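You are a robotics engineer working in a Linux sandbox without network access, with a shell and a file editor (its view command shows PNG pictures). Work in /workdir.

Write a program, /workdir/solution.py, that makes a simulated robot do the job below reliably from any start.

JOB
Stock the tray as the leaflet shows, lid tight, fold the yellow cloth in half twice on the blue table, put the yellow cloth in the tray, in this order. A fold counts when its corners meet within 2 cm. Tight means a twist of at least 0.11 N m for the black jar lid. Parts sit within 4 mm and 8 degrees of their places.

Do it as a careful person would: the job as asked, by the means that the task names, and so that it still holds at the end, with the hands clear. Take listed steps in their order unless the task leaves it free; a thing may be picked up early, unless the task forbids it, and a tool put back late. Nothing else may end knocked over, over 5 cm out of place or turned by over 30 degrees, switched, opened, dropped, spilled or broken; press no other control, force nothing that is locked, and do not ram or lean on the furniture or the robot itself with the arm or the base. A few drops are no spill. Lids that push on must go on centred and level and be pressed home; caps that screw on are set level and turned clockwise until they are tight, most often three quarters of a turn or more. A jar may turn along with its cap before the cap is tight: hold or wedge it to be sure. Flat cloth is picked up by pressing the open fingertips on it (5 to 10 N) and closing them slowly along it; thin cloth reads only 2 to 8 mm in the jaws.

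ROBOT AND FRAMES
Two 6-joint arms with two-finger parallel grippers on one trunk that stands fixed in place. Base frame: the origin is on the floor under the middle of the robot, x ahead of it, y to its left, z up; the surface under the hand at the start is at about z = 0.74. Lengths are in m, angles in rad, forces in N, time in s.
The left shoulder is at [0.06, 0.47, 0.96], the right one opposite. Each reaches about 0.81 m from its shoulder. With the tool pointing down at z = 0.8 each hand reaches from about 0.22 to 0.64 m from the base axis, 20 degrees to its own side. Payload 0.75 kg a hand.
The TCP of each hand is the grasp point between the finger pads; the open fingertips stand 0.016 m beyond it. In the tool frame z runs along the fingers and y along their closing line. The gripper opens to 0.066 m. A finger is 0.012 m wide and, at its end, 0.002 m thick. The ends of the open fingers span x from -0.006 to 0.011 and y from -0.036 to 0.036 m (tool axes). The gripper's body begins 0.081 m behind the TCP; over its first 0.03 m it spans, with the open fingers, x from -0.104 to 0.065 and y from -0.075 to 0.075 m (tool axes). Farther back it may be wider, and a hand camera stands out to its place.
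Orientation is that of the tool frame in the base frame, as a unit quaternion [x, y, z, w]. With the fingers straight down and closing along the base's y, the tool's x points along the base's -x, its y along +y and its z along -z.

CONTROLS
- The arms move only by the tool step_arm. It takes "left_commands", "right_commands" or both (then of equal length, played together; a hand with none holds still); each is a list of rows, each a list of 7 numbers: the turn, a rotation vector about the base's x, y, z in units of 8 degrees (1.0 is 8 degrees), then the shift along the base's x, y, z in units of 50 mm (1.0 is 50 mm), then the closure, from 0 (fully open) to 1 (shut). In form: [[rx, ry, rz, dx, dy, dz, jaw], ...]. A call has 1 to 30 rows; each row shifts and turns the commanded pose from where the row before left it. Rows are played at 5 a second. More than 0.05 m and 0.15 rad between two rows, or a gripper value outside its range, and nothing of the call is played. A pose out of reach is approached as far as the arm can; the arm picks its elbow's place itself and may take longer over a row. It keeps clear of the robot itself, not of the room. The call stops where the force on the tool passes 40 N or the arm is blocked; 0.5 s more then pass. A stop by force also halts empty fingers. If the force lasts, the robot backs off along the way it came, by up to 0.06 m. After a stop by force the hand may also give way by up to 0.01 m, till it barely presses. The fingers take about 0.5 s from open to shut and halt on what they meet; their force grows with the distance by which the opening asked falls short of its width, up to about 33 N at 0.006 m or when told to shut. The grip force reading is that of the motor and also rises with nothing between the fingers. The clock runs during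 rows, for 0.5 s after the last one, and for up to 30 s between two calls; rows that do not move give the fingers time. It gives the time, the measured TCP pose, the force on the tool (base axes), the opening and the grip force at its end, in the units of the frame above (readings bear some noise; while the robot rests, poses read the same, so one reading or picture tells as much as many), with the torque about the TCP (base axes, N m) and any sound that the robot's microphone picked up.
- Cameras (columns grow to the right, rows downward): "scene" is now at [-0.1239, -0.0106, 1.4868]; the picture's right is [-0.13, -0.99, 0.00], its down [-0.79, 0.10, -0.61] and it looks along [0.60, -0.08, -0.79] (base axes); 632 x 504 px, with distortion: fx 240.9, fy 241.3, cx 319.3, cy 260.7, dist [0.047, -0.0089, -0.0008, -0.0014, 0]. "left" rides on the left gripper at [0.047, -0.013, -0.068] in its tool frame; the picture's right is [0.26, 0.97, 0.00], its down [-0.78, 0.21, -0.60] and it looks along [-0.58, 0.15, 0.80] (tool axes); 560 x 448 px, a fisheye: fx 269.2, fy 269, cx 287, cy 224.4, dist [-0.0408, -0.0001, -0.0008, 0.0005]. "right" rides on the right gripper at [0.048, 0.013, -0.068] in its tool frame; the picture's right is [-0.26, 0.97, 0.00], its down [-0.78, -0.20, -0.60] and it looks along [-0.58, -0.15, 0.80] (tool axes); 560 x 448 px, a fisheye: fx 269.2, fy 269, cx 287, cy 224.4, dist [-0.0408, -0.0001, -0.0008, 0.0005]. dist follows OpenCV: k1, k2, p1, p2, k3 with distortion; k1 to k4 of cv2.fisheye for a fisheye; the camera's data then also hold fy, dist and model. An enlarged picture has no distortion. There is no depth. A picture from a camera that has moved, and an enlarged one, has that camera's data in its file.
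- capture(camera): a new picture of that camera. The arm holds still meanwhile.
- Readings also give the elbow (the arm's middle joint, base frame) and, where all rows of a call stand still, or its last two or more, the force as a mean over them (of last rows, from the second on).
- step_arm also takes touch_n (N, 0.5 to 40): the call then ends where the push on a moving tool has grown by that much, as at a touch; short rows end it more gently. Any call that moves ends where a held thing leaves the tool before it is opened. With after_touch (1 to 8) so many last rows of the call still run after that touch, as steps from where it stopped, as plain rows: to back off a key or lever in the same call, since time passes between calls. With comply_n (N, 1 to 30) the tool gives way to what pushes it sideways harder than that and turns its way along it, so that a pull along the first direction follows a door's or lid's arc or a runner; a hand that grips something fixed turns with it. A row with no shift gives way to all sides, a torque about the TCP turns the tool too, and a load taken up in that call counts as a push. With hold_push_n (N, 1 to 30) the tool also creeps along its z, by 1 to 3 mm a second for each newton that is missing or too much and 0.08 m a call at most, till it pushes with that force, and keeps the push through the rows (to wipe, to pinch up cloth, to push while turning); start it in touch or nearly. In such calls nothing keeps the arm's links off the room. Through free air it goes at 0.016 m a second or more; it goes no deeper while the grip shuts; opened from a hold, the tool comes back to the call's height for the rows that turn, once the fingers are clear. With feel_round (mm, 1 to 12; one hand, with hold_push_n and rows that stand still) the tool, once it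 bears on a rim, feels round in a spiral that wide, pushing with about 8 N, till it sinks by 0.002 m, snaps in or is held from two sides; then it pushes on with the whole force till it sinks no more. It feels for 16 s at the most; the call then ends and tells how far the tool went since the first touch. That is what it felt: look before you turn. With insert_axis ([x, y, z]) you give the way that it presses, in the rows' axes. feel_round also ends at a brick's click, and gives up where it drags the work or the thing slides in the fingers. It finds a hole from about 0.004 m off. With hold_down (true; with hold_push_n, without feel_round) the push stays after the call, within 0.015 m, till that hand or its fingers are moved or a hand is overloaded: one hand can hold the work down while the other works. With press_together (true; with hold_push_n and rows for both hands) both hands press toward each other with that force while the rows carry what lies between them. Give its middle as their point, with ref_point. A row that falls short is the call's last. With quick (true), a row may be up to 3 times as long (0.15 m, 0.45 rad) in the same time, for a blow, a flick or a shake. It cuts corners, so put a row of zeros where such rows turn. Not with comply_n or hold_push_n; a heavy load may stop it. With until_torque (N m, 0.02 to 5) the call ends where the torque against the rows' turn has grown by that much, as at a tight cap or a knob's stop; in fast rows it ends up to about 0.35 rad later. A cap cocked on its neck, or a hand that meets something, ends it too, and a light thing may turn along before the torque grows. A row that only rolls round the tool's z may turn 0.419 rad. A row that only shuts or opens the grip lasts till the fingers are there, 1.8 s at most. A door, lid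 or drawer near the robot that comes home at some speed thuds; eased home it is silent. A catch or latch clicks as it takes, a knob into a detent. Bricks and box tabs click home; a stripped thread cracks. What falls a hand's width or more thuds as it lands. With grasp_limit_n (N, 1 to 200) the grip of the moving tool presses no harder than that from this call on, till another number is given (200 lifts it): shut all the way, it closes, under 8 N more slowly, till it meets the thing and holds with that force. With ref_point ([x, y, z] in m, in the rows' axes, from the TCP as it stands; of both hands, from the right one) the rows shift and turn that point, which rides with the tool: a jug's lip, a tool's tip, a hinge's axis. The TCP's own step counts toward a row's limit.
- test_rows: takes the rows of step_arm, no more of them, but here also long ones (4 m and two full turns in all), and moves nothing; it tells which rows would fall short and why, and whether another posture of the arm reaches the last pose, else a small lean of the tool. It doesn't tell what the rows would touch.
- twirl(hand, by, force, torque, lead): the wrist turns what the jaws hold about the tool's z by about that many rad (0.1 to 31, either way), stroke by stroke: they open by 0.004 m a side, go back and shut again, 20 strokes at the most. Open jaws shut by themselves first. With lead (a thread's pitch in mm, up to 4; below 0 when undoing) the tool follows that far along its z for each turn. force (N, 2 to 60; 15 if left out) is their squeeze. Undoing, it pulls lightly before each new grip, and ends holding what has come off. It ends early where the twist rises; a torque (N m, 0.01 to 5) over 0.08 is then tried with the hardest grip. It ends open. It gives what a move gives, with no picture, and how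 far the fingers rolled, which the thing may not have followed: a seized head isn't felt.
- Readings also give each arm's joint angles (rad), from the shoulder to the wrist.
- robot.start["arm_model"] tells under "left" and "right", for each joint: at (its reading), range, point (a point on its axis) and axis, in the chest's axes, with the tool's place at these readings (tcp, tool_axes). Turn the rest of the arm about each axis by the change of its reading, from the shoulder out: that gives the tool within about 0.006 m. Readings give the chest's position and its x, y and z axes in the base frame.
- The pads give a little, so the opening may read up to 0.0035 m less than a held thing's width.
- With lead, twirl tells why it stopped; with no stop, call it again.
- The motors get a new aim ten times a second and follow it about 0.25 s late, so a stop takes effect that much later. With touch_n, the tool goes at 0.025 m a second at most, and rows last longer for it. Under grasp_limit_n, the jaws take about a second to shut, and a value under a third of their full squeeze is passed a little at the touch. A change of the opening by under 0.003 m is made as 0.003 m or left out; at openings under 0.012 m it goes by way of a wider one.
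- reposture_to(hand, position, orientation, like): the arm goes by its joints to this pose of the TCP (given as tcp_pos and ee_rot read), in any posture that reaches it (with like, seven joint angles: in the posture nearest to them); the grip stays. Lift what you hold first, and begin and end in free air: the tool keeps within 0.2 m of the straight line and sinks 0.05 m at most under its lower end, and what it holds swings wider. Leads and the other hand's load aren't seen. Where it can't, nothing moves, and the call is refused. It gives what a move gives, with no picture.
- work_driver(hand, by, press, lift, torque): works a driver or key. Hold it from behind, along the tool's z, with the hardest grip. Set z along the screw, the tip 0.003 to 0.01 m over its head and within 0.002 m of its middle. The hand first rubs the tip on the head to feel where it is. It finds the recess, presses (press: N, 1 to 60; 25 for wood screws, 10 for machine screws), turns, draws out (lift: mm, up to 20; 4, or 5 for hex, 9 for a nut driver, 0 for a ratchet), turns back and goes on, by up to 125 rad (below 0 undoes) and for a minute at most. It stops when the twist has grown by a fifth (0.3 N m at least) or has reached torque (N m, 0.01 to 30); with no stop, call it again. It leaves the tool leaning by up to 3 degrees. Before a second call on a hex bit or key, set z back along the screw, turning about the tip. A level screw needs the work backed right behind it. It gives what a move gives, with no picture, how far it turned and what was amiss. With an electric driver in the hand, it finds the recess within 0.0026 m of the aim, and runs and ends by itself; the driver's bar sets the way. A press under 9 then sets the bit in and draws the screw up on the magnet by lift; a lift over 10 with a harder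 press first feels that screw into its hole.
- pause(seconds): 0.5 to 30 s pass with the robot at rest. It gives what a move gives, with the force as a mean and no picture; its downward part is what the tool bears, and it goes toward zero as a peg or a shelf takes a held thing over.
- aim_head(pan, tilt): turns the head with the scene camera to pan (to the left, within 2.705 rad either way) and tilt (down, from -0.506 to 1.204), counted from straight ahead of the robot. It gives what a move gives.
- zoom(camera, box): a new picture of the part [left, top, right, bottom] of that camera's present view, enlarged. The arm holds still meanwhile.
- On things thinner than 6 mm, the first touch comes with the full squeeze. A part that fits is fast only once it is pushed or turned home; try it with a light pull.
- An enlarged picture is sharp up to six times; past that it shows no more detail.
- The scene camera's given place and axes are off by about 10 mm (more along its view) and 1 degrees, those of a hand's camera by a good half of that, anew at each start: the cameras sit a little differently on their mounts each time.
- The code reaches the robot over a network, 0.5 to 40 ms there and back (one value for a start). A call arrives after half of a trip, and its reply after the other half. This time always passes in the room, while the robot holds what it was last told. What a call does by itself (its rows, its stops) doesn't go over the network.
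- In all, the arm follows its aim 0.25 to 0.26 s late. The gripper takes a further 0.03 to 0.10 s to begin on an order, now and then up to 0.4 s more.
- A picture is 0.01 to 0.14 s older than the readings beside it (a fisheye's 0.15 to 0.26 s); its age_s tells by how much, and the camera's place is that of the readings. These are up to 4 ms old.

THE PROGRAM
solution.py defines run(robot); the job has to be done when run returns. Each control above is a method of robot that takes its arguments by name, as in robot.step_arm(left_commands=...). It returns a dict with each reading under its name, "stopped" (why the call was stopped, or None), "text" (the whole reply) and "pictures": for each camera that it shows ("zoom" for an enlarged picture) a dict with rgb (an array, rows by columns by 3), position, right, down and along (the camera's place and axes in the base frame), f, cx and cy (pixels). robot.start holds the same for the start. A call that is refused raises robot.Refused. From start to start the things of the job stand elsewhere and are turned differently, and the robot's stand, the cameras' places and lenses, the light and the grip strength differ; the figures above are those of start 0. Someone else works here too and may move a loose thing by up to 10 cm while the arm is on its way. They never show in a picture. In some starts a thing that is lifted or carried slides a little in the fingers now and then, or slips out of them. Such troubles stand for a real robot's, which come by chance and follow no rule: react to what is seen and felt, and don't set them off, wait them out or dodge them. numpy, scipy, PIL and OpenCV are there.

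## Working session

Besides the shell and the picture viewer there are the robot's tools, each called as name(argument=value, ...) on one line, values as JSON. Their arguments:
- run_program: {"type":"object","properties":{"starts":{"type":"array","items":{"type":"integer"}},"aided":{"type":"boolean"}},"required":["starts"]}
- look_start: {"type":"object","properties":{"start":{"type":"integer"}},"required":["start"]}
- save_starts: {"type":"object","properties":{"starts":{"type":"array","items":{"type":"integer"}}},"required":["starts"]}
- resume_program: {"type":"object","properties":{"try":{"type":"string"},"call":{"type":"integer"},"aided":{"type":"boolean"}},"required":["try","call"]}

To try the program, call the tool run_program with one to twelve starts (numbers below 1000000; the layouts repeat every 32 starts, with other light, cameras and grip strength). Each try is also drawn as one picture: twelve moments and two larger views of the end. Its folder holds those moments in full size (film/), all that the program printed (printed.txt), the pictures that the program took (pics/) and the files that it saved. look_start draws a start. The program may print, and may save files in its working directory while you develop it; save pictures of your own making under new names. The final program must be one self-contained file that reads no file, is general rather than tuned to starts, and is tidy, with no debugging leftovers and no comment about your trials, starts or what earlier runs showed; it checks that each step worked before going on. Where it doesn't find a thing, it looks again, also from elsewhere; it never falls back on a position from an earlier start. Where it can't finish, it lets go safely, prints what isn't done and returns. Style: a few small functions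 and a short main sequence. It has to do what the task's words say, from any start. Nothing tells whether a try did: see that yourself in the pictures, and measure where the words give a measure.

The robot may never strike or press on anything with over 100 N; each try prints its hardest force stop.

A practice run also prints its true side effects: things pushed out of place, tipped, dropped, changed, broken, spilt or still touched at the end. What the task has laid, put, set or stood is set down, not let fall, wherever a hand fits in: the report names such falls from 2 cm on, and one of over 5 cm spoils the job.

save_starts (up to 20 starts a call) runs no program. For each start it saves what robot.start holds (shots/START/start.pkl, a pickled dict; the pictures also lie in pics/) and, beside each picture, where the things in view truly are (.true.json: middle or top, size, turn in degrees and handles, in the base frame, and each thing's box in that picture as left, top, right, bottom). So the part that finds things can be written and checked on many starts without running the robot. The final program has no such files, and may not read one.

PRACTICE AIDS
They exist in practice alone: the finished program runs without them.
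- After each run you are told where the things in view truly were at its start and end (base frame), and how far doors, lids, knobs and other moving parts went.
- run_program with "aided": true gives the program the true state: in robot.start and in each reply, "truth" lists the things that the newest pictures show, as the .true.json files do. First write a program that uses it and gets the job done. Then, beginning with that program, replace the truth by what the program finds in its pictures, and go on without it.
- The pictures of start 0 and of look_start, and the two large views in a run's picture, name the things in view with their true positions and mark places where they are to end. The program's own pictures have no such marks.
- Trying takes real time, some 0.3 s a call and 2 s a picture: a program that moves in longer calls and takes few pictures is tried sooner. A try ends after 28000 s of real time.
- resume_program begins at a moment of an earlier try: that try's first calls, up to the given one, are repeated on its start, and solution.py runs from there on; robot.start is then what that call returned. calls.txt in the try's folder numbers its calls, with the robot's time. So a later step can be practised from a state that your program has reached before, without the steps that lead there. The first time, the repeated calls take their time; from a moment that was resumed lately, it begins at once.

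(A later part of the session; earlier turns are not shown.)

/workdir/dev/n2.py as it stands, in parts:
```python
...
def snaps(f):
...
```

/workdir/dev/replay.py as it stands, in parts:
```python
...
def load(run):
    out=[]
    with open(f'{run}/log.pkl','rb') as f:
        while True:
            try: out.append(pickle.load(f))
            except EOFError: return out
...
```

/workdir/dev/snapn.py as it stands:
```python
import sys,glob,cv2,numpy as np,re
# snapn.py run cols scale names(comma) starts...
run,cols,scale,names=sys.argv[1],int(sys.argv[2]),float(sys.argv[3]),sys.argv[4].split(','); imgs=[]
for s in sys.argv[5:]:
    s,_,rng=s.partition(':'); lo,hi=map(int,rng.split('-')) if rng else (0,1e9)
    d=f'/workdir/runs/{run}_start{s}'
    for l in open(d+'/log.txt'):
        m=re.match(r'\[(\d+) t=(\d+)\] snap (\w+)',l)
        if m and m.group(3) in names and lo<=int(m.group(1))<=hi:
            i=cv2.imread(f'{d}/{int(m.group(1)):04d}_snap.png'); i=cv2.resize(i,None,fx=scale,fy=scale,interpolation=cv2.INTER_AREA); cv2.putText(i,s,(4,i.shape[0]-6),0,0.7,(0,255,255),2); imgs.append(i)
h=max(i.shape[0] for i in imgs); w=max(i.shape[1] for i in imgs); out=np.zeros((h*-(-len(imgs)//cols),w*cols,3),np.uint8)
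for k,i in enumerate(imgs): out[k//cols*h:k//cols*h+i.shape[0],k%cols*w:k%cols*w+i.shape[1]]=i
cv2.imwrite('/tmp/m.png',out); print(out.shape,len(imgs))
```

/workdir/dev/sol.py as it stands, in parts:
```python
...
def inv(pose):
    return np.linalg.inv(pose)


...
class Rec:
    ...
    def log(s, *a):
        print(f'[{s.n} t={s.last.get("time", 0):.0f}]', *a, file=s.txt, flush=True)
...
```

```bash
cd /workdir; cat dev/n2.py | head -30; cat > dev/st.py <<'E'
from n2 import *
rows=[]
for run in sys.argv[1:]:
  for f in sorted(glob.glob(f'runs/{run}_start*/log.txt')):
    S=snaps(f); N=[s[0] for s in S]
    if 'end' not in N or 'stow1' not in N: continue
    last=lambda n:S[max(i for i,x in enumerate(N) if x==n)]
    a,b,c=(last(n)[1] for n in('fold2','stow1','end'))
    o=np.argsort(a[:,2]); a,b,c=a[o],b[o],c[o]
    d1=(b-a)[:,0]; d2=-(c-c[0])[:,1]-(b-b[0])[:,0]; lat=(c-c[0])[:,0]-(b-b[0])[:,1]
    print(f.split('/')[1],'pinch dx',d1.round(),'carry',d2.round(),'lat',lat.round(),'z',(a[:,2]-740).round(),(c[:,2]-746).round())
E
python3 dev/st.py 041 043; python3 dev/snapn.py 043 3 0.8 fold1,fold2,end 185 163
```

```text
import re,sys,glob,numpy as np
np.set_printoptions(suppress=True,linewidth=200)
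def snaps(f):
    out=[]
    for l in open(f):
        m=re.search(r'\] snap (\w+) \((\[\[.*?\]\]), ([0-9.]+)\) \[.*?\] (.*)',l)
        if m:
            tips={s:np.array(eval(v)) for s,v in re.findall(r"\('(\w+)', array\((\[.*?\])\)",m[4])}
            out.append((m[1],np.array(eval(m[2]))*1000,{k:v*1000 for k,v in tips.items()}))
        m=re.search(r'\] aim (\d) (\[\[.*\]\]) (-?\d+)',l)
        if m: out.append(('aim'+m[1],np.array(eval(m[2]))*1000,{}))
    return out
def worst(c,pairs,d): return round(max(np.linalg.norm((c[i]-c[j])[:d]) for i,j in pairs))
if __name__=='__main__':
  for f in sorted(glob.glob(f'runs/{sys.argv[1]}_start*/log.txt')):
    S=snaps(f); N=[s[0] for s in S]
    if 'fold2' not in N: continue
    last=lambda n,before=None:S[max(i for i,x in enumerate(N[:before]) if x==n)]
    k1=max(i for i,x in enumerate(N) if x=='fold1')
    lay=last('lay')[1]; moving1=set(np.argsort(lay[:,0])[2:]); t=last('turned')[1]; near=set(np.argsort(t[:,0])[:2])
    # layers from the bottom
    order=[({0,1,2,3}-moving1-near).pop(),(moving1-near).pop(),(moving1&near).pop(),(near-moving1).pop()]
    P=[(i,j) for i in range(4) for j in range(i)]
    print(f.split('/')[1],'order',order)
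    t=t[order]; print('   turned far',(t[1]-t[0]).round(),' near',(t[2]-t[3]).round())
    aim=last('aim2')[1][0]
    for n in ('gathered','over','held','fold2'):
        _,c,tips=last(n); c=c[order]; o=np.r_[aim[:2],740]
        print(f'   {n:8s}',' '.join(str((x-o).round().astype(int)).ljust(16) for x in c),' L',(tips['left']-o).round() if tips else '', (worst(c,P,2),worst(c,P,3)) if n=='fold2' else '')
    if 'end' in N: c=last('end')[1][order]; print('   end     ',' '.join(str(np.array([(x-c[0])[1],-(x-c[0])[0],x[2]-746]).round().astype(int)).ljust(16) for x in c),(worst(c,P,2),worst(c,P,3)))
041_start128 pinch dx [-11. -10. -11.  -7.] carry [-0.  4. -3.  6.] lat [ 0. -1.  2. -5.] z [ 1.  1.  5. 26.] [ 1.  1.  5. 28.]
041_start129 pinch dx [-6. -4. -5. -2.] carry [-0.  6.  5.  8.] lat [0. 4. 1. 4.] z [ 1.  6. 11. 13.] [ 4.  5. 12. 11.]
041_start130 pinch dx [-9. -8. -8. -8.] carry [-0. -1.  6.  5.] lat [ 0. -1.  1.  0.] z [ 1.  1.  8. 12.] [ 2.  1.  8. 11.]
041_start132 pinch dx [-14. -14. -10.  -7.] carry [-0.  4.  6.  4.] lat [0. 2. 0. 0.] z [1. 1. 6. 9.] [2. 4. 8. 9.]
041_start134 pinch dx [-4. -5. -4. -3.] carry [-0.  8. 11.  9.] lat [0. 2. 5. 5.] z [ 1. 12. 14. 15.] [ 1. 18. 16. 17.]
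041_start135 pinch dx [-11. -11. -11.  -8.] carry [-0.  5.  2. 10.] lat [0. 1. 2. 4.] z [2. 4. 4. 8.] [4. 4. 5. 4.]
041_start137 pinch dx [-21. -21. -21. -18.] carry [-0.  1. -4.  9.] lat [0. 0. 7. 8.] z [ 4.  4.  8. 16.] [ 4.  3.  6. 11.]
041_start141 pinch dx [-18. -25. -24. -15.] carry [-0. -3.  2. -2.] lat [ 0. -4. -5. -2.] z [ 5.  6. 12. 23.] [ 6.  7. 15. 21.]
043_start163 pinch dx [-15. -15. -13. -12.] carry [-0.  1.  5.  3.] lat [ 0.  0.  2. -1.] z [1. 4. 6. 9.] [ 1.  6.  7. 10.]
043_start171 pinch dx [ -7. -10. -12. -11.] carry [-0.  5.  2. -2.] lat [ 0.  1. -1. -2.] z [ 1.  7.  8. 11.] [6. 7. 7. 9.]
043_start172 pinch dx [4. 3. 4. 2.] carry [-0. 14. 16. 16.] lat [ 0. -1.  0. -1.] z [ 1. 13. 14. 33.] [ 2. 11. 13. 32.]
043_start175 pinch dx [-10. -11.  -7. -10.] carry [-0.  1.  3.  1.] lat [ 0.  4. -1.  2.] z [ 1.  5. 14. 15.] [ 1.  6. 10. 16.]
043_start176 pinch dx [-15. -14. -11.  -4.] carry [ -0.   1. -10.  10.] lat [ 0. -2.  5.  6.] z [1. 2. 3. 5.] [1. 1. 3. 5.]
043_start177 pinch dx [-16. -12. -15. -10.] carry [-0.  6. -5.  8.] lat [ 0.  3. -1.  5.] z [ 1.  3. 10. 13.] [ 2.  8. 10. 14.]
043_start178 pinch dx [-18. -19. -18. -16.] carry [-0.  3.  6. 11.] lat [0. 1. 2. 4.] z [ 5. 13. 19. 21.] [ 5. 14. 20. 19.]
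043_start180 pinch dx [-18. -19. -19. -18.] carry [-0.  2. 10. 14.] lat [0. 0. 6. 4.] z [ 1.  1.  4. 14.] [ 1.  1.  4. 13.]
043_start181 pinch dx [-19. -18. -14. -15.] carry [-0. -0.  1.  5.] lat [ 0. -1. -2. -1.] z [ 1.  6. 12. 15.] [ 1. 12. 12. 20.]
043_start185 pinch dx [-4. -5. -5. -3.] carry [-0. 14.  6. 15.] lat [0. 6. 4. 5.] z [ 1.  1.  4. 11.] [ 1.  7.  3. 17.]
043_start186 pinch dx [-19. -15. -14. -13.] carry [-0. -2.  5.  3.] lat [0. 2. 2. 0.] z [ 1.  9. 12. 13.] [ 1.  9. 13. 14.]
(806, 1518, 3) 6
```

View /tmp/m.png

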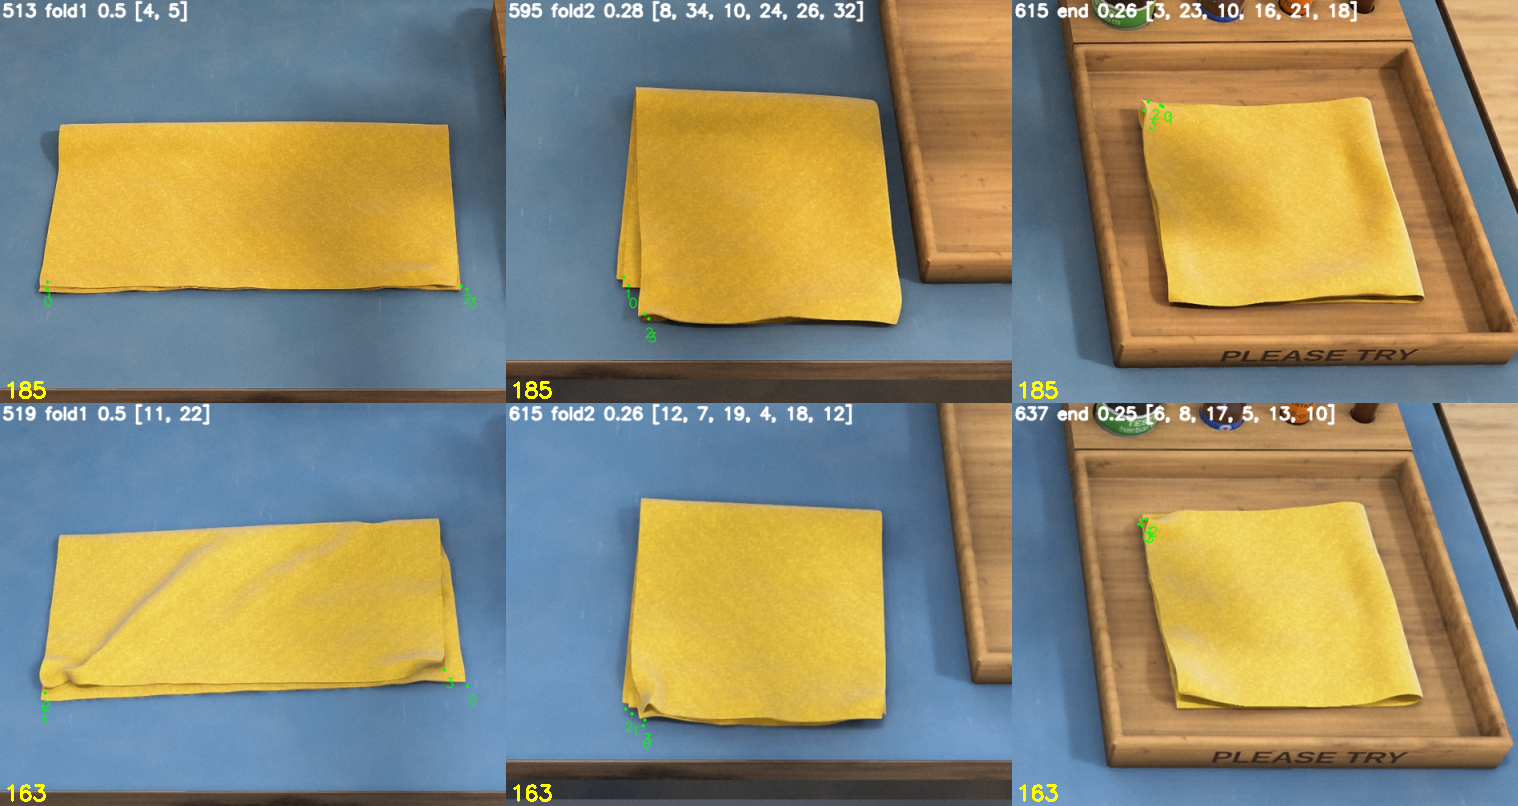

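```bash
cd /workdir; ls -ltr exp | awk '{print $8,$9,$5}' | tr '\n' ';'; echo; ls runs | cut -c1-3 | uniq -c | tr '\n' ' '; echo; grep -l "interior\|middle\|inside" exp/* | tr '\n' ' '; ls *.md notes* 2>/dev/null
```

```text
  ;17:28 cal.py 1146;17:41 survey.py 432;18:02 stock.py 1096;18:21 cloth1.py 1680;19:56 fold1.py 835;21:34 crease.py 1603;22:46 twopress.py 506;23:23 cloth2.py 578;23:52 fold2.py 101;00:06 iron.py 1049;00:18 gentle.py 1500;00:23 lay.py 2161;00:32 cloth3.py 855;01:26 cloth4.py 884;02:03 cloth5.py 5527;02:37 fold3.py 2735;04:48 lid.py 2706;06:08 both.py 1116;07:25 full.py 23;07:26 hang.py 1769;
      1 002       1 004       1 005       1 006       3 007       2 008       3 009      12 010       3 011       2 012       7 013       8 014       8 015       8 016       1 017       1 018       1 019      12 020       1 021      12 022       1 023      12 024      12 025       1 026       1 027       1 028       1 029       1 030      12 031      12 032      12 033       1 034       1 035       1 036       1 037       1 038      12 039      12 040      12 041      12 042      12 043 
exp/cloth3.py 
```

```bash
cd /workdir; cat exp/cloth1.py exp/crease.py exp/twopress.py; echo ----; cat exp/cloth3.py; echo ----; grep -v "\] move\|\] press" runs/013_start*/log.txt | cut -c1-170 | head -40
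```

```text
TIP=np.array([0.002,0,0.016])
def cl(b,centre=(0.48,0.25,0.8),r=0.25):
    v=b.look(np.array(centre),r); t=truth('yellow cloth'); trace('cloth',t['own_corners'],t['lies_open'],t['top_z']); return np.array(t['own_corners']),np.array(t['centre'])
def pinch_pose(arm,point,heading):
    c=[(arm.strain(tool(point,h,l)@frame(-TIP))+abs(l)/15+abs(d)/20,tool(point,h,l)@frame(-TIP)) for d in (0,15,-15,30,-30) for h in (heading+d,heading+d+180) for l in (0,10,20,30,40)]
    return min(c,key=lambda c:c[0])[1]
def pinch(b,arm,pose,width,force=7):
    arm.closure=1-width/OPEN
    b.travel(arm,arm.within_reach(raised(pose,0.05))); arm.lower(raised(pose,0.003)); arm.look()
    arm.press(force)
    rows=[[0.0]*6+[float(c)] for c in np.linspace(arm.closure,1,8)[1:]]; arm.closure=1.0
    arm.press(force,rows+arm.rest(3)); arm.look()
    arm.move(raised(arm.pose,0.06),speed=0.1); arm.look()
def run(robot):
    robot=Rec(robot); b=Bench(robot)
    b.park(); b.find_tray(); b.calibrate(); b.map_table(); b.survey(b.parts[0])
    checkpoint(b,'cal'); arm=b.left
    c,m=cl(b)
    variant=int(round(m[0]*1000))%4
    inset,width,turn=[(0.025,0.035,0),(0.015,0.022,0),(0.012,0.04,90),(0.035,0.05,0)][variant]; trace('variant',inset,width,turn)
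    out=unit((c[1]-m)*[1,1,0]); point=np.r_[c[1][:2],TABLE]-inset*out
    pinch(b,arm,pinch_pose(arm,point,bearing(out)+turn),width); cl(b)
    h=bearing(-arm.pose[:3,0])
    arm.move(tool((0.45,0.3,1.2),h)); cl(b,(0.45,0.3,1.0),0.3); arm.look()
    arm.move(tool((0.62,0.3,1.14),h,10),tool((0.56,0.3,0.95),h),tool((0.40,0.3,0.8),h),tool((0.29,0.3,0.765),h),speed=0.15); cl(b)
    arm.grip(0.04); arm.move(raised(arm.pose,0.08)); b.park(); cl(b)
VARIANT={}
def corners(): return np.array(truth('yellow cloth')['own_corners'])
def shot(b,name,at,r=0.06):
    v=b.look(np.array(at),r); img=np.uint8(v.rgb).copy()
    cv2.putText(img,f'{REC.n} {name}',(3,25),0,0.8,(255,255,255),2,cv2.LINE_AA); draw('snap',img)
    trace('shot',name,np.round(corners()*1000).astype(int).tolist())
def poke(b,arm,at,heading,force=8):
    arm.closure=1.0
    pose=tool(level(at),heading)@frame(-TIPS)
    arm.move(raised(pose,0.035)); arm.move(raised(pose,0.006),speed=0.08); arm.press(force); arm.move(raised(pose,0.035))
def run(robot):
    b=resumed(robot); L,R=b.arms
    release(L); b.park()
    o=see_cloth(b); c=corners(); mid=c.mean(0)
    shot(b,'c1 before',c[1]); shot(b,'c0 before',c[0])
    b.travel(R,tool(level(c[1],0.06),0))
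    inward=unit((mid-c[1])*[1,1,0])
    poke(b,R,c[1]+0.008*inward,0); b.park(R); shot(b,'c1 poked tip',c[1])
    b.travel(R,tool(level(c[1],0.06),0))
    for d in (0.018,0.03): poke(b,R,c[1]+d*inward,0,15)
    b.park(R); shot(b,'c1 poked more',c[1])
    # fresh places on the near edge
    o=see_cloth(b); end=o.end(-b.desk[:3,0],0.06); out=end.pose[:3,0]
    for arm,y,bite,wait in ((L,-0.148,0.016,0),(L,-0.07,0.022,0),(R,0.0,0.032,0),(R,0.07,0.012,0)):
        BITES[1]=bite
        o=see_cloth(b); end=o.end(-b.desk[:3,0],0.06); out=end.pose[:3,0]
        at=apply(end.pose,(0,y,0)); ok=pinch(b,arm,o.spot(at,out))
        arm.move(raised(arm.pose,0.03)); trace('held',bite,arm.width)
        arm.move(raised(arm.pose,-0.043),speed=0.08)
        release(arm); b.park(arm); shot(b,f'bite {bite}',at)
    shot(b,'all',mid,0.2)
VARIANT={}
def run(robot):
    robot=Rec(robot); b=Bench(robot)
    together({b.left:[tool((0.3,0.2,0.80),0,20)], b.right:[tool((0.3,-0.06,0.785),0,0)]})
    for k in range(3):
        try:
            rows=[[0,0,0,0,0,0,0.3]]*5 if k<2 else [[0,0,0,0,0.08,0,c] for c in (0.45,0.6,0.75,0.9,1)]+[[0,0,0,0,0,0,1]]*3
            r=robot.step_arm(left_commands=rows,right_commands=rows,hold_push_n=7,insert_axis=[0,0,-1])
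            print(r['text'][:900])
        except robot.Refused as e: print('refused',e)
----
VARIANT={'limit':640,'rub':0,'middle':0}
def run(robot):
    robot=Rec(robot); b=Bench(robot); seed=int(robot.start['left_tcp_pos'][0]*1e4)+int(robot.start['right_tcp_pos'][1]*1e4)
    b.park(); b.find_tray(); b.calibrate(); b.map_table(); clear_table(b); b.park()
    checkpoint(b,'clear'); done=0
    for attempt in range(8):
        VARIANT['middle']=(seed+done)%2; VARIANT['rub']=(seed//2+attempt)%2; trace('variant',VARIANT)
        try:
            o=first_fold(b); checkpoint(b,'fold1'); done+=1; o=second_fold(b,o); checkpoint(b,'fold2')
            if robot.last['time']>VARIANT['limit']-110: stow(b,o); b.park(); snap(b,'end'); return
        except Trouble as e:
            print(e); trace('trouble',e); snap(b,'trouble')
            if robot.last['time']>VARIANT['limit']: return
            try: put_down(b)
            except Trouble: pass
----
runs/013_start13/log.txt:[5 t=6] head [11.9 33.  12.8 -0.   0.4 -2.4] [0.9836]
runs/013_start13/log.txt:[44 t=52] calibrated [0.73 0.74 0.78 0.76 0.82 0.75 0.94 0.89 0.98 1.   1.   0.97] [ 0.4517 -0.2784  0.74  ] [0.     0.     0.4789]
runs/013_start13/log.txt:[44 t=52] left [-0.76 -0.19 -0.44  0.67  3.42 -3.69] [ 1.7  1.7 -1.8  7.2  0.9  1.5  0.5  2.  -5.9  9.9 -9.7  1.5]
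runs/013_start13/log.txt:[44 t=52] right [ 0.41  0.47 -0.88  0.47 -0.32 -3.23] [-1.3 -1.8 -1.5  0.4 -2.   0.8 -1.7  0.7 -3.8 -7.8 -7.8 -1.5]
runs/013_start13/log.txt:[46 t=52] leaflet 0.87250465 [0.6417 0.0424 0.74  ] -2.0
runs/013_start13/log.txt:[49 t=60] tray [0.9868] [ 0.1 -0.   0.1]
runs/013_start13/log.txt:[50 t=60] search jar 1 0.88 [0.5202 0.054  0.74  ]
runs/013_start13/log.txt:[50 t=60] search lid 1 1.0 [ 0.2923 -0.0646  0.7399]
runs/013_start13/log.txt:[50 t=60] search spray 1 0.88 [ 0.4987 -0.1136  0.7399]
runs/013_start13/log.txt:[50 t=60] search roll-on 1 0.94 [ 0.3655 -0.0128  0.7399]
runs/013_start13/log.txt:[50 t=60] search stick 1 0.3 [ 0.6177 -0.2506  0.74  ]
runs/013_start13/log.txt:[50 t=60] search stick 30 0.99 [ 0.4529 -0.0606  0.7478]
runs/013_start13/log.txt:[51 t=60] cloth [[0.509, 0.194, 0.741], [0.493, 0.339, 0.741], [0.626, 0.24, 0.756], [0.58, 0.129, 0.742]] 0.29 0.815
runs/013_start13/log.txt:[51 t=60] variant 0.015 0.022 0
runs/013_start13/log.txt:[67 t=78] cloth [[0.509, 0.194, 0.741], [0.491, 0.342, 0.742], [0.626, 0.24, 0.756], [0.58, 0.129, 0.742]] 0.29 0.815
runs/013_start13/log.txt:[69 t=80] cloth [[0.509, 0.194, 0.741], [0.491, 0.342, 0.742], [0.626, 0.24, 0.756], [0.58, 0.129, 0.742]] 0.29 0.815
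runs/013_start13/log.txt:[73 t=87] cloth [[0.509, 0.194, 0.741], [0.491, 0.342, 0.742], [0.626, 0.24, 0.756], [0.58, 0.129, 0.742]] 0.29 0.815
runs/013_start13/log.txt:[77 t=92] cloth [[0.509, 0.194, 0.741], [0.491, 0.342, 0.742], [0.626, 0.24, 0.756], [0.58, 0.129, 0.742]] 0.29 0.815
runs/013_start17/log.txt:[5 t=6] head [ 2.1 26.4 14.4  0.3  0.1 -2.1] [0.9934]
runs/013_start17/log.txt:[43 t=48] calibrated [0.79 0.83 0.81 0.83 0.84 0.8  0.85 0.87 1.   1.   0.99 1.  ] [ 0.4456 -0.2821  0.74  ] [ 0.      0.     -0.1441]
runs/013_start17/log.txt:[43 t=48] left [-0.12 -0.76 -0.07  0.93  1.16 -0.  ] [ 0.8  0.6 -2.9  6.2  5.   0.2 -0.1  0.8 -3.8  6.9 -7.6 -0.1]
runs/013_start17/log.txt:[43 t=48] right [-0.39  0.29 -0.    1.21  1.15 -1.71] [-0.7 -0.4 -0.1  3.9 -5.1 -0.7  0.7 -5.3  2.2  4.5 -9.8 -0.3]
runs/013_start17/log.txt:[45 t=48] leaflet 0.8664433 [0.6356 0.0226 0.74  ] 0.0
runs/013_start17/log.txt:[46 t=48] tray [0.9934] [0.  0.  0.1]
runs/013_start17/log.txt:[47 t=48] search jar 1 0.79 [ 0.3526 -0.0158  0.74  ]
runs/013_start17/log.txt:[47 t=48] search lid 1 1.0 [0.5204 0.0307 0.7399]
runs/013_start17/log.txt:[47 t=48] search spray 1 0.86 [0.3905 0.0848 0.7399]
runs/013_start17/log.txt:[47 t=48] search roll-on 1 0.97 [ 0.5221 -0.0522  0.7399]
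runs/013_start17/log.txt:[47 t=48] search stick 1 0.23 [ 0.3363 -0.0873  0.74  ]
runs/013_start17/log.txt:[47 t=48] search stick 30 0.99 [ 0.3619 -0.0961  0.7478]
runs/013_start17/log.txt:[48 t=48] cloth [[0.493, 0.277, 0.742], [0.515, 0.412, 0.742], [0.612, 0.283, 0.766], [0.571, 0.196, 0.741]] 0.28 0.816
runs/013_start17/log.txt:[48 t=48] variant 0.012 0.04 90
runs/013_start17/log.txt:[64 t=71] cloth [[0.493, 0.277, 0.743], [0.519, 0.399, 0.797], [0.618, 0.29, 0.753], [0.569, 0.195, 0.741]] 0.29 0.816
runs/013_start17/log.txt:[66 t=74] cloth [[0.413, 0.374, 0.903], [0.439, 0.308, 1.174], [0.471, 0.321, 0.883], [0.455, 0.244, 0.761]] 0.14 1.181
runs/013_start17/log.txt:[70 t=80] cloth [[0.484, 0.33, 0.742], [0.294, 0.297, 0.756], [0.554, 0.394, 0.741], [0.518, 0.272, 0.742]] 0.41 0.795
runs/013_start17/log.txt:[74 t=85] cloth [[0.484, 0.33, 0.743], [0.274, 0.303, 0.741], [0.552, 0.397, 0.741], [0.518, 0.272, 0.742]] 0.48 0.794
runs/013_start21/log.txt:[5 t=6] head [-2.2 26.5 -2.8  0.5 -0.8 -2.4] [0.9836]
runs/013_start21/log.txt:[43 t=51] calibrated [0.74 0.86 0.77 0.84 0.82 0.75 0.77 0.65 0.89 1.   0.95 0.99] [ 0.4543 -0.2839  0.74  ] [ 0.     0.    -0.142]
runs/013_start21/log.txt:[43 t=51] left [ 0.02 -0.33 -0.33  0.37 -0.65  1.45] [  1.    0.4  -1.   10.9  -1.1  -0.   -7.1   0.5  -3.5   0.9 -10.   -0.5]
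runs/013_start21/log.txt:[43 t=51] right [ 0.49  0.22 -0.14 -2.05 -1.59 -0.88] [-1.6 -0.4  0.5 -2.  -2.3  1.  -1.3  7.4  7.9  5.2  2.1 -1.1]
```

```bash
cd /workdir; grep -h "\] bear" runs/042_start*/log.txt runs/043_start1[67]*/log.txt | cut -c1-130 | head -30; sed -n '/^def turn_strip/,/^def second_fold/p' /tmp/src_042/85_handling.py; grep -n "def effort" -A12 src/70_stock.py; cat dev/dummy.py; for f in runs/041_start*/log.txt runs/042_start*/log.txt; do echo -n "$(grep -m1 'snap spread' $f | cut -d] -f1 | cut -d= -f2)-$(grep -m1 'trailing 1' $f | cut -d] -f1 | cut -d= -f2) "; done; cat exp/both.py
```

```text
[385 t=543] bear left [0.3651 0.1708 0.7416] [ 1.7 -3.2 -2.4] [ 1.9  0.  10.7]
[385 t=543] bear right [ 0.4093 -0.0544  0.7412] [-4.1 -0.4 -2.8] [-1.1 -2.7  9.5]
[567 t=784] bear left [0.3677 0.1785 0.7396] [-2.2 -0.4 -4.4] [ 4.2 -1.5 14.6]
[567 t=784] bear right [ 0.413  -0.0479  0.7406] [-4.9  1.7 -3.4] [3.4 3.1 8.5]
[396 t=519] bear left [0.3867 0.1507 0.7416] [-1.  -3.3 -2.4] [1.5 0.  9. ]
[396 t=519] bear right [ 0.4066 -0.0792  0.7418] [-0.5 -0.5 -2.2] [5.6 3.4 8.2]
[409 t=521] bear left [0.3732 0.1494 0.7411] [-0.9  0.1 -2.9] [-1.8  3.  11.4]
[409 t=521] bear right [ 0.4189 -0.08    0.7411] [-3.2 -0.8 -2.9] [2.9 1.7 8.6]
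[414 t=532] bear left [0.3727 0.1494 0.7398] [-3.  -1.4 -4.2] [ 2.3 -1.4  9.2]
[414 t=532] bear right [ 0.4083 -0.0775  0.7414] [-3.4  2.4 -2.6] [2.  1.9 6.7]
[653 t=926] bear left [0.3597 0.1738 0.7413] [-0.9  0.5 -2.7] [ 2.9 -0.7 13.9]
[653 t=926] bear right [ 0.4131 -0.0517  0.7409] [-1.5  2.1 -3.1] [2.  2.6 5.1]
[355 t=465] bear left [0.3778 0.1678 0.7414] [ 1.4 -1.9 -2.6] [ 1.9 -0.3 10. ]
[355 t=465] bear right [ 0.4062 -0.0589  0.7404] [-2.1  2.7 -3.6] [1.9 1.3 4.7]
[397 t=508] bear left [0.3668 0.1649 0.7406] [-0.7 -3.5 -3.4] [ 2.5 -1.   8.6]
[397 t=508] bear right [ 0.4141 -0.058   0.7409] [-3.3  1.6 -3.1] [3.5 3.5 6.4]
[481 t=619] bear left [0.3666 0.1982 0.7401] [-1.1  0.1 -3.9] [ 0.9  1.  17.2]
[481 t=619] bear right [ 0.4326 -0.0262  0.7407] [-0.9 -0.3 -3.3] [ 4.8  5.2 10.4]
[432 t=553] bear left [0.3685 0.1701 0.7403] [-2.6  1.1 -3.7] [ 2.7 -1.  13.4]
[432 t=553] bear right [ 0.402  -0.0593  0.7414] [-2.   2.9 -2.6] [2.5 1.7 4.8]
[531 t=657] bear left [0.4039 0.1845 0.7425] [ 0.6 -3.  -1.5] [ 3.4 -0.7 13.6]
[531 t=657] bear right [ 0.4128 -0.0496  0.7411] [-2.7  2.5 -2.9] [1.8 1.4 5.1]
[488 t=580] bear left [0.4086 0.1841 0.7402] [-3.5 -1.4 -3.8] [ 3.9 -1.4 11. ]
[488 t=580] bear right [ 0.4025 -0.0525  0.7407] [-2.9  1.9 -3.3] [2.7 3.1 4.6]
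[677 t=804] bear left [0.4145 0.1782 0.7408] [-1.7 -3.6 -3.2] [ 1.6 -0.9  4.6]
[677 t=804] bear right [ 0.4026 -0.0597  0.7405] [-1.5 -1.7 -3.5] [3.  3.3 5.4]
[664 t=799] bear left [0.4112 0.1759 0.744 ] [-1. -2. -0.] [ 2.6 -0.1 15.8]
[664 t=799] bear right [ 0.41   -0.0618  0.7417] [-1.2  0.3 -2.3] [ 2.4  3.5 11.9]
[476 t=557] bear left [0.4092 0.1435 0.7419] [-0.  -4.9 -2.1] [ 1.7 -0.2  7.5]
[476 t=557] bear right [ 0.4075 -0.0896  0.7416] [ 0.4  2.1 -2.4] [3.3 3.1 5.9]
def turn_strip(bench, outline):
    """Slide the strip round under two fingertips, till its right end faces the robot."""
    start = outline.end(-bench.desk[:3, 0], 0.1).pose @ frame((-SIDE / 4, 0, 0), np.pi * UP)
    goal = frame(bench.spot(0.185, aside(bench, 0.02, 0.13), start[2, 3] - TABLE), turn_of(bench.desk) - np.pi / 2 * UP)
    grips = {bench.left: tool((-0.04, 0.11, 0), 90), bench.right: tool((0, -0.12, 0), 170)}
    bear_on(bench, {arm: start @ grip for arm, grip in grips.items()}, 0)
    way = [nudged(start, gap(start, goal) * [min(1.4 * part, 1), part ** 2, 1, 1, 1, part]) for part in np.linspace(0, 1, 7)[1:]]
    spots = {arm: shifted(grip, apply(inv(start), fingertips(arm)) - grip[:3, 3]) for arm, grip in grips.items()}
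    together({arm: [reaching(arm, pose @ grip) for pose in way] for arm, grip in spots.items()}, 0.11, **bearing_down(*grips, sliding=np.eye(3)[0]))
    lift(*grips)
    bench.park()
    outline = see_cloth(bench, 2)
    snap(bench, "turned", outline)  #DEV
    return outline


def second_fold(bench, outline):
14:def effort(arm, pose, width, things):
15-    """The cost of working at this pose: infinite where the arm cannot get or the hand does not fit."""
16-    if arm.stretch(pose) > REACH:
17-        return np.inf
18-    room = min(clearance(raised(pose, up), width, things) for up in (0, 0.03))
19-    if room < 0.003:
20-        return np.inf
21-    return arm.strain(pose) + 0.1 * arm.strain(arm.within_reach(raised(pose, 0.06))) + 0.01 / min(room, 0.02)
22-
23-
24-def holds(part, pose):
25-    """Ways to take the part at this pose: (lean, tool pose) for the fingers round its gripping height."""
26-    if pose[2, 2] > 0.5:
"""kinematic stand-in for smoke tests of the motion code"""
import sys; sys.path.insert(0,'/workdir/dev')
from replay import *
class Dummy:
    class Refused(Exception): pass
    def __init__(s): s.log=[]
    def attach(s,b): s.b=b; s.cmd={a:a.chain(a.q)[0] for a in b.arms}; s.reply={**b.left.reply,**{k:v for k,v in b.right.reply.items() if k.startswith('right')}}; s.off={a:inv(a.chain(a.q)[0])@a.read_pose(a.reply) for a in b.arms}
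    def step_arm(s,left_commands=None,right_commands=None,**kw):
        r=dict(s.reply); r['stopped']=None
        for a,rows in zip(s.b.arms,(left_commands,right_commands)):
            if rows is None: continue
            assert 0<len(rows)<=30
            q=np.array(r[a.side+'_joint angles'])[JOINTS]
            for row in rows:
                assert length(np.array(row[3:6]))<=1.001 and length(np.array(row[:3]))*8<=8.6, row
                s.cmd[a]=nudged(s.cmd[a],np.r_[np.array(row[3:6])*0.05,np.radians(8)*np.array(row[:3])])
                e=a.error; a.error=0*e; q,ok=a.joints_for(s.cmd[a],q); a.error=e
                s.log.append((a.side,a.pose_at(q),q,ok))
            p=a.chain(q)[0]@s.off[a]; full=np.zeros(7); full[JOINTS]=q
            r[a.side+'_joint angles']=full; r[a.side+'_tcp_pos']=p[:3,3]; r[a.side+'_ee_rot']=Rotation.from_matrix(p[:3,:3]).as_quat(); r[a.side+'_grip_width']=max(OPEN*(1-rows[-1][6]),0.003)
        s.reply=r; return r
def bench_of(run,name='cloth'):
    d=Dummy(); b=restore(d,open(sorted(glob.glob(f'/workdir/runs/{run}/*_{name}.state'))[0],'rb').read()); d.attach(b); return b
def box(centre,dx,dy,layers):
    o=Outline.__new__(Outline); c=np.array([(1,1),(-1,1),(-1,-1),(1,-1),(1,1)])*[dx/2,dy/2]+centre[:2]
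    p=np.concatenate([np.linspace(a,b,int(length(b-a)*1000),endpoint=False) for a,b in zip(c,c[1:])])
    o.points=np.c_[p,np.full(len(p),TABLE+THICK*layers)]; o.free=np.ones(len(p),bool); o.layers=layers; o.centre=o.points.mean(0); o.share=dx*dy/SIDE**2; return o
def summary(b,label):
    log=b.robot.log; things=b.obstacles()
    for side,a in zip(('left','right'),b.arms):
        l=[x for x in log if x[0]==side]
        if l: print(f'   {label} {side} rows {len(l)} ik {all(x[3] for x in l)} stretch {max(a.stretch(x[1]) for x in l):.3f} limits {min(min((x[2]-a.limits[:,0]).min(),(a.limits[:,1]-x[2]).min()) for x in l):.2f} q4 {min(x[2][4] for x in l):.2f} clear {min(clearance(x[1],0.03,things) for x in l):.3f} at {min(l,key=lambda x:clearance(x[1],0.03,things))[1][:3,3].round(3)}')
    b.robot.log=[]
if __name__=='__main__':
    def fake_pinch(bench,arm,pick,most=1):
        if pick.cost==np.inf: print('   NO PICK',arm.side); return False
        bench.travel(arm,arm.within_reach(pick.pose@frame((0,0,-0.09)))); arm.move(pick.pose); arm.grip(0); arm.rise(0.008); return True
    sol.pinch=fake_pinch; sol.snap=lambda *a:None; sol.Arm.look=lambda *a:None; sol.cloth_truth=lambda *a:None
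    for run in ('039_start67','039_start69','039_start87','039_start82'):
        b=bench_of(run); b.heap=b.heap[:0]; print(run,b.desk[:3,3],b.spot(0,0)); b.look=lambda *a:type('V',(),{'rgb':0})
        def see(bench,layers=1):
            if holding(b.left) and layers==2: return box(between(b)[:3,3]+(0.18,0.006,0),0.2,0.16,2)
            if holding(b.left):
                h=between(b)[:3,3]; see.last=h[:2]-(0.24,0); return box(h-(0.14,0,0),0.2,SIDE/layers,layers)
            if layers==4: return box(np.r_[0.41,b.spot(0.265,aside(b,0.02,0.13))[1:]],0.16,0.16,4)
            return box(see.last+(0.08,0),0.16,SIDE*2/layers,layers)
        sol.see_cloth=see
        flat=box(b.spot(0.22,0.22),SIDE,SIDE,1); sol.spread=lambda bench:free_edge(bench,flat)
        o=first_fold(b); summary(b,'fold1')
        turn_strip(b,o); summary(b,'turn')
        o=second_fold(b,box(b.spot(0.185,aside(b,0.02,0.13)),SIDE,0.16,2)); print('   tilts',[[round(np.degrees(np.arcsin(x[1][0,2]))) for x in b.robot.log if x[0]==s and x[1][2,3]<0.78 and x[1][0,3]>0.44][-1:] for s in('left','right')]); summary(b,'fold2')
        stow(b,o); summary(b,'stow')
        lid=b.parts[1]; b.track_tray=lambda:None; sol.screw_down=lambda b,lid:print('   stroke',len(stroke(b,b.right,lid)),b.tray.pose[:3,3]) or True
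        b.right.grip=lambda *a:0.008
        tighten(b,lid); summary(b,'lid')
466-673 416-602 546-748 337-518 - 388-832 434-598 - 411-763 403-556 - - 341-503 334-745 347- 277-481 334-481 346-492 266-888 528- 268-427 358-468 409-579 359-514 VARIANT={'limit':1100}
def eyes(b,name,outline):
    out=b.desk[:3,0]*(-1 if name=='fold1' else 1); end=outline.end(out)
    for s in ((1,-1) if name=='fold1' else (1,)):
        v=b.look(end.corners[s],0.05); trace('zoom',name,s)
    if name=='fold2':
        t=end.corners[1]; b.travel(b.left,looking(t+(-0.03,0.17,0.24),t,-80)); b.left.look(); trace('eye2'); b.park()
_snap=snap
def snap(b,name,outline=None):
    if name=='over': return trace('snap over',cloth_truth(),gaps(),[(a.side,fingertips(a).round(3),a.width) for a in b.arms if holding(a)])
    _snap(b,name,outline)
    if name in('fold1','fold2'): eyes(b,name,outline)
def run(robot):
    robot=Rec(robot); b=Bench(robot); set_up(b); checkpoint(b,'step')
    try:
        for part in b.parts[:2]: stock(b,part)
        checkpoint(b,'lid'); tighten(b,b.parts[1]); b.park(); b.look(apply(b.tray.pose,(0.06,0.04,0.03)),0.12); report('white tester jar','black jar lid','wooden tray')
    except Trouble as e: print(e); trace('trouble',e); put_down(b)
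    clear_table(b); b.park()
    try: fold_and_stow(b)
    except (Trouble,robot.Refused) as e: print(e)
```

```bash
cd /workdir; cat > dev/bear.py <<'E'
import pickle,glob,re,numpy as np
from scipy.spatial.transform import Rotation as R
np.set_printoptions(suppress=True,precision=1,linewidth=200)
out={'left':[],'right':[]}
for d in sorted(glob.glob('runs/04[23]_start*')):
    T=open(d+'/log.txt').read().split('\n'); ns=[int(l[1:].split()[0]) for l in T if '] bear left' in l]
    f=open(d+'/log.pkl','rb'); L={}
    try:
        while 1: n,name,kw,q=pickle.load(f); L[n]=q
    except EOFError: pass
    for n in ns:
        for s in out:
            a,b=L[n-1],L[n]; rot=(R.from_quat(b[s+'_ee_rot'])*R.from_quat(a[s+'_ee_rot']).inv()).as_rotvec()*57.3
            mv=[l for l in T if f'] move {s}' in l and int(l[1:].split()[0])<n][-1]
            e=np.array(re.findall(r'\[([^\[\]]*)\]',mv)[2].split(),float)
            out[s].append(np.r_[e,1000*(np.subtract(b[s+'_tcp_pos'],a[s+'_tcp_pos'])),rot])
for s in out: o=np.array(out[s]); print(s,len(o),'\n',o.mean(0),'\n',o.std(0))
E
python3 dev/bear.py
```

```text
left 21 
 [-0.2  0.  -0.5  0.   0.1  0.  -1.3 -1.3 -8.1 -0.5 -0.6  0.1] 
 [0.9 0.7 0.7 0.2 0.2 0.1 1.2 1.  1.2 0.1 0.1 0.1]
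right 21 
 [-0.5 -0.4 -0.7 -0.1  0.1  0.  -1.3  1.3 -8.7  0.5 -0.4 -0.1] 
 [0.6 0.7 0.8 0.2 0.1 0.2 1.8 1.3 0.8 0.2 0.2 0.2]
```

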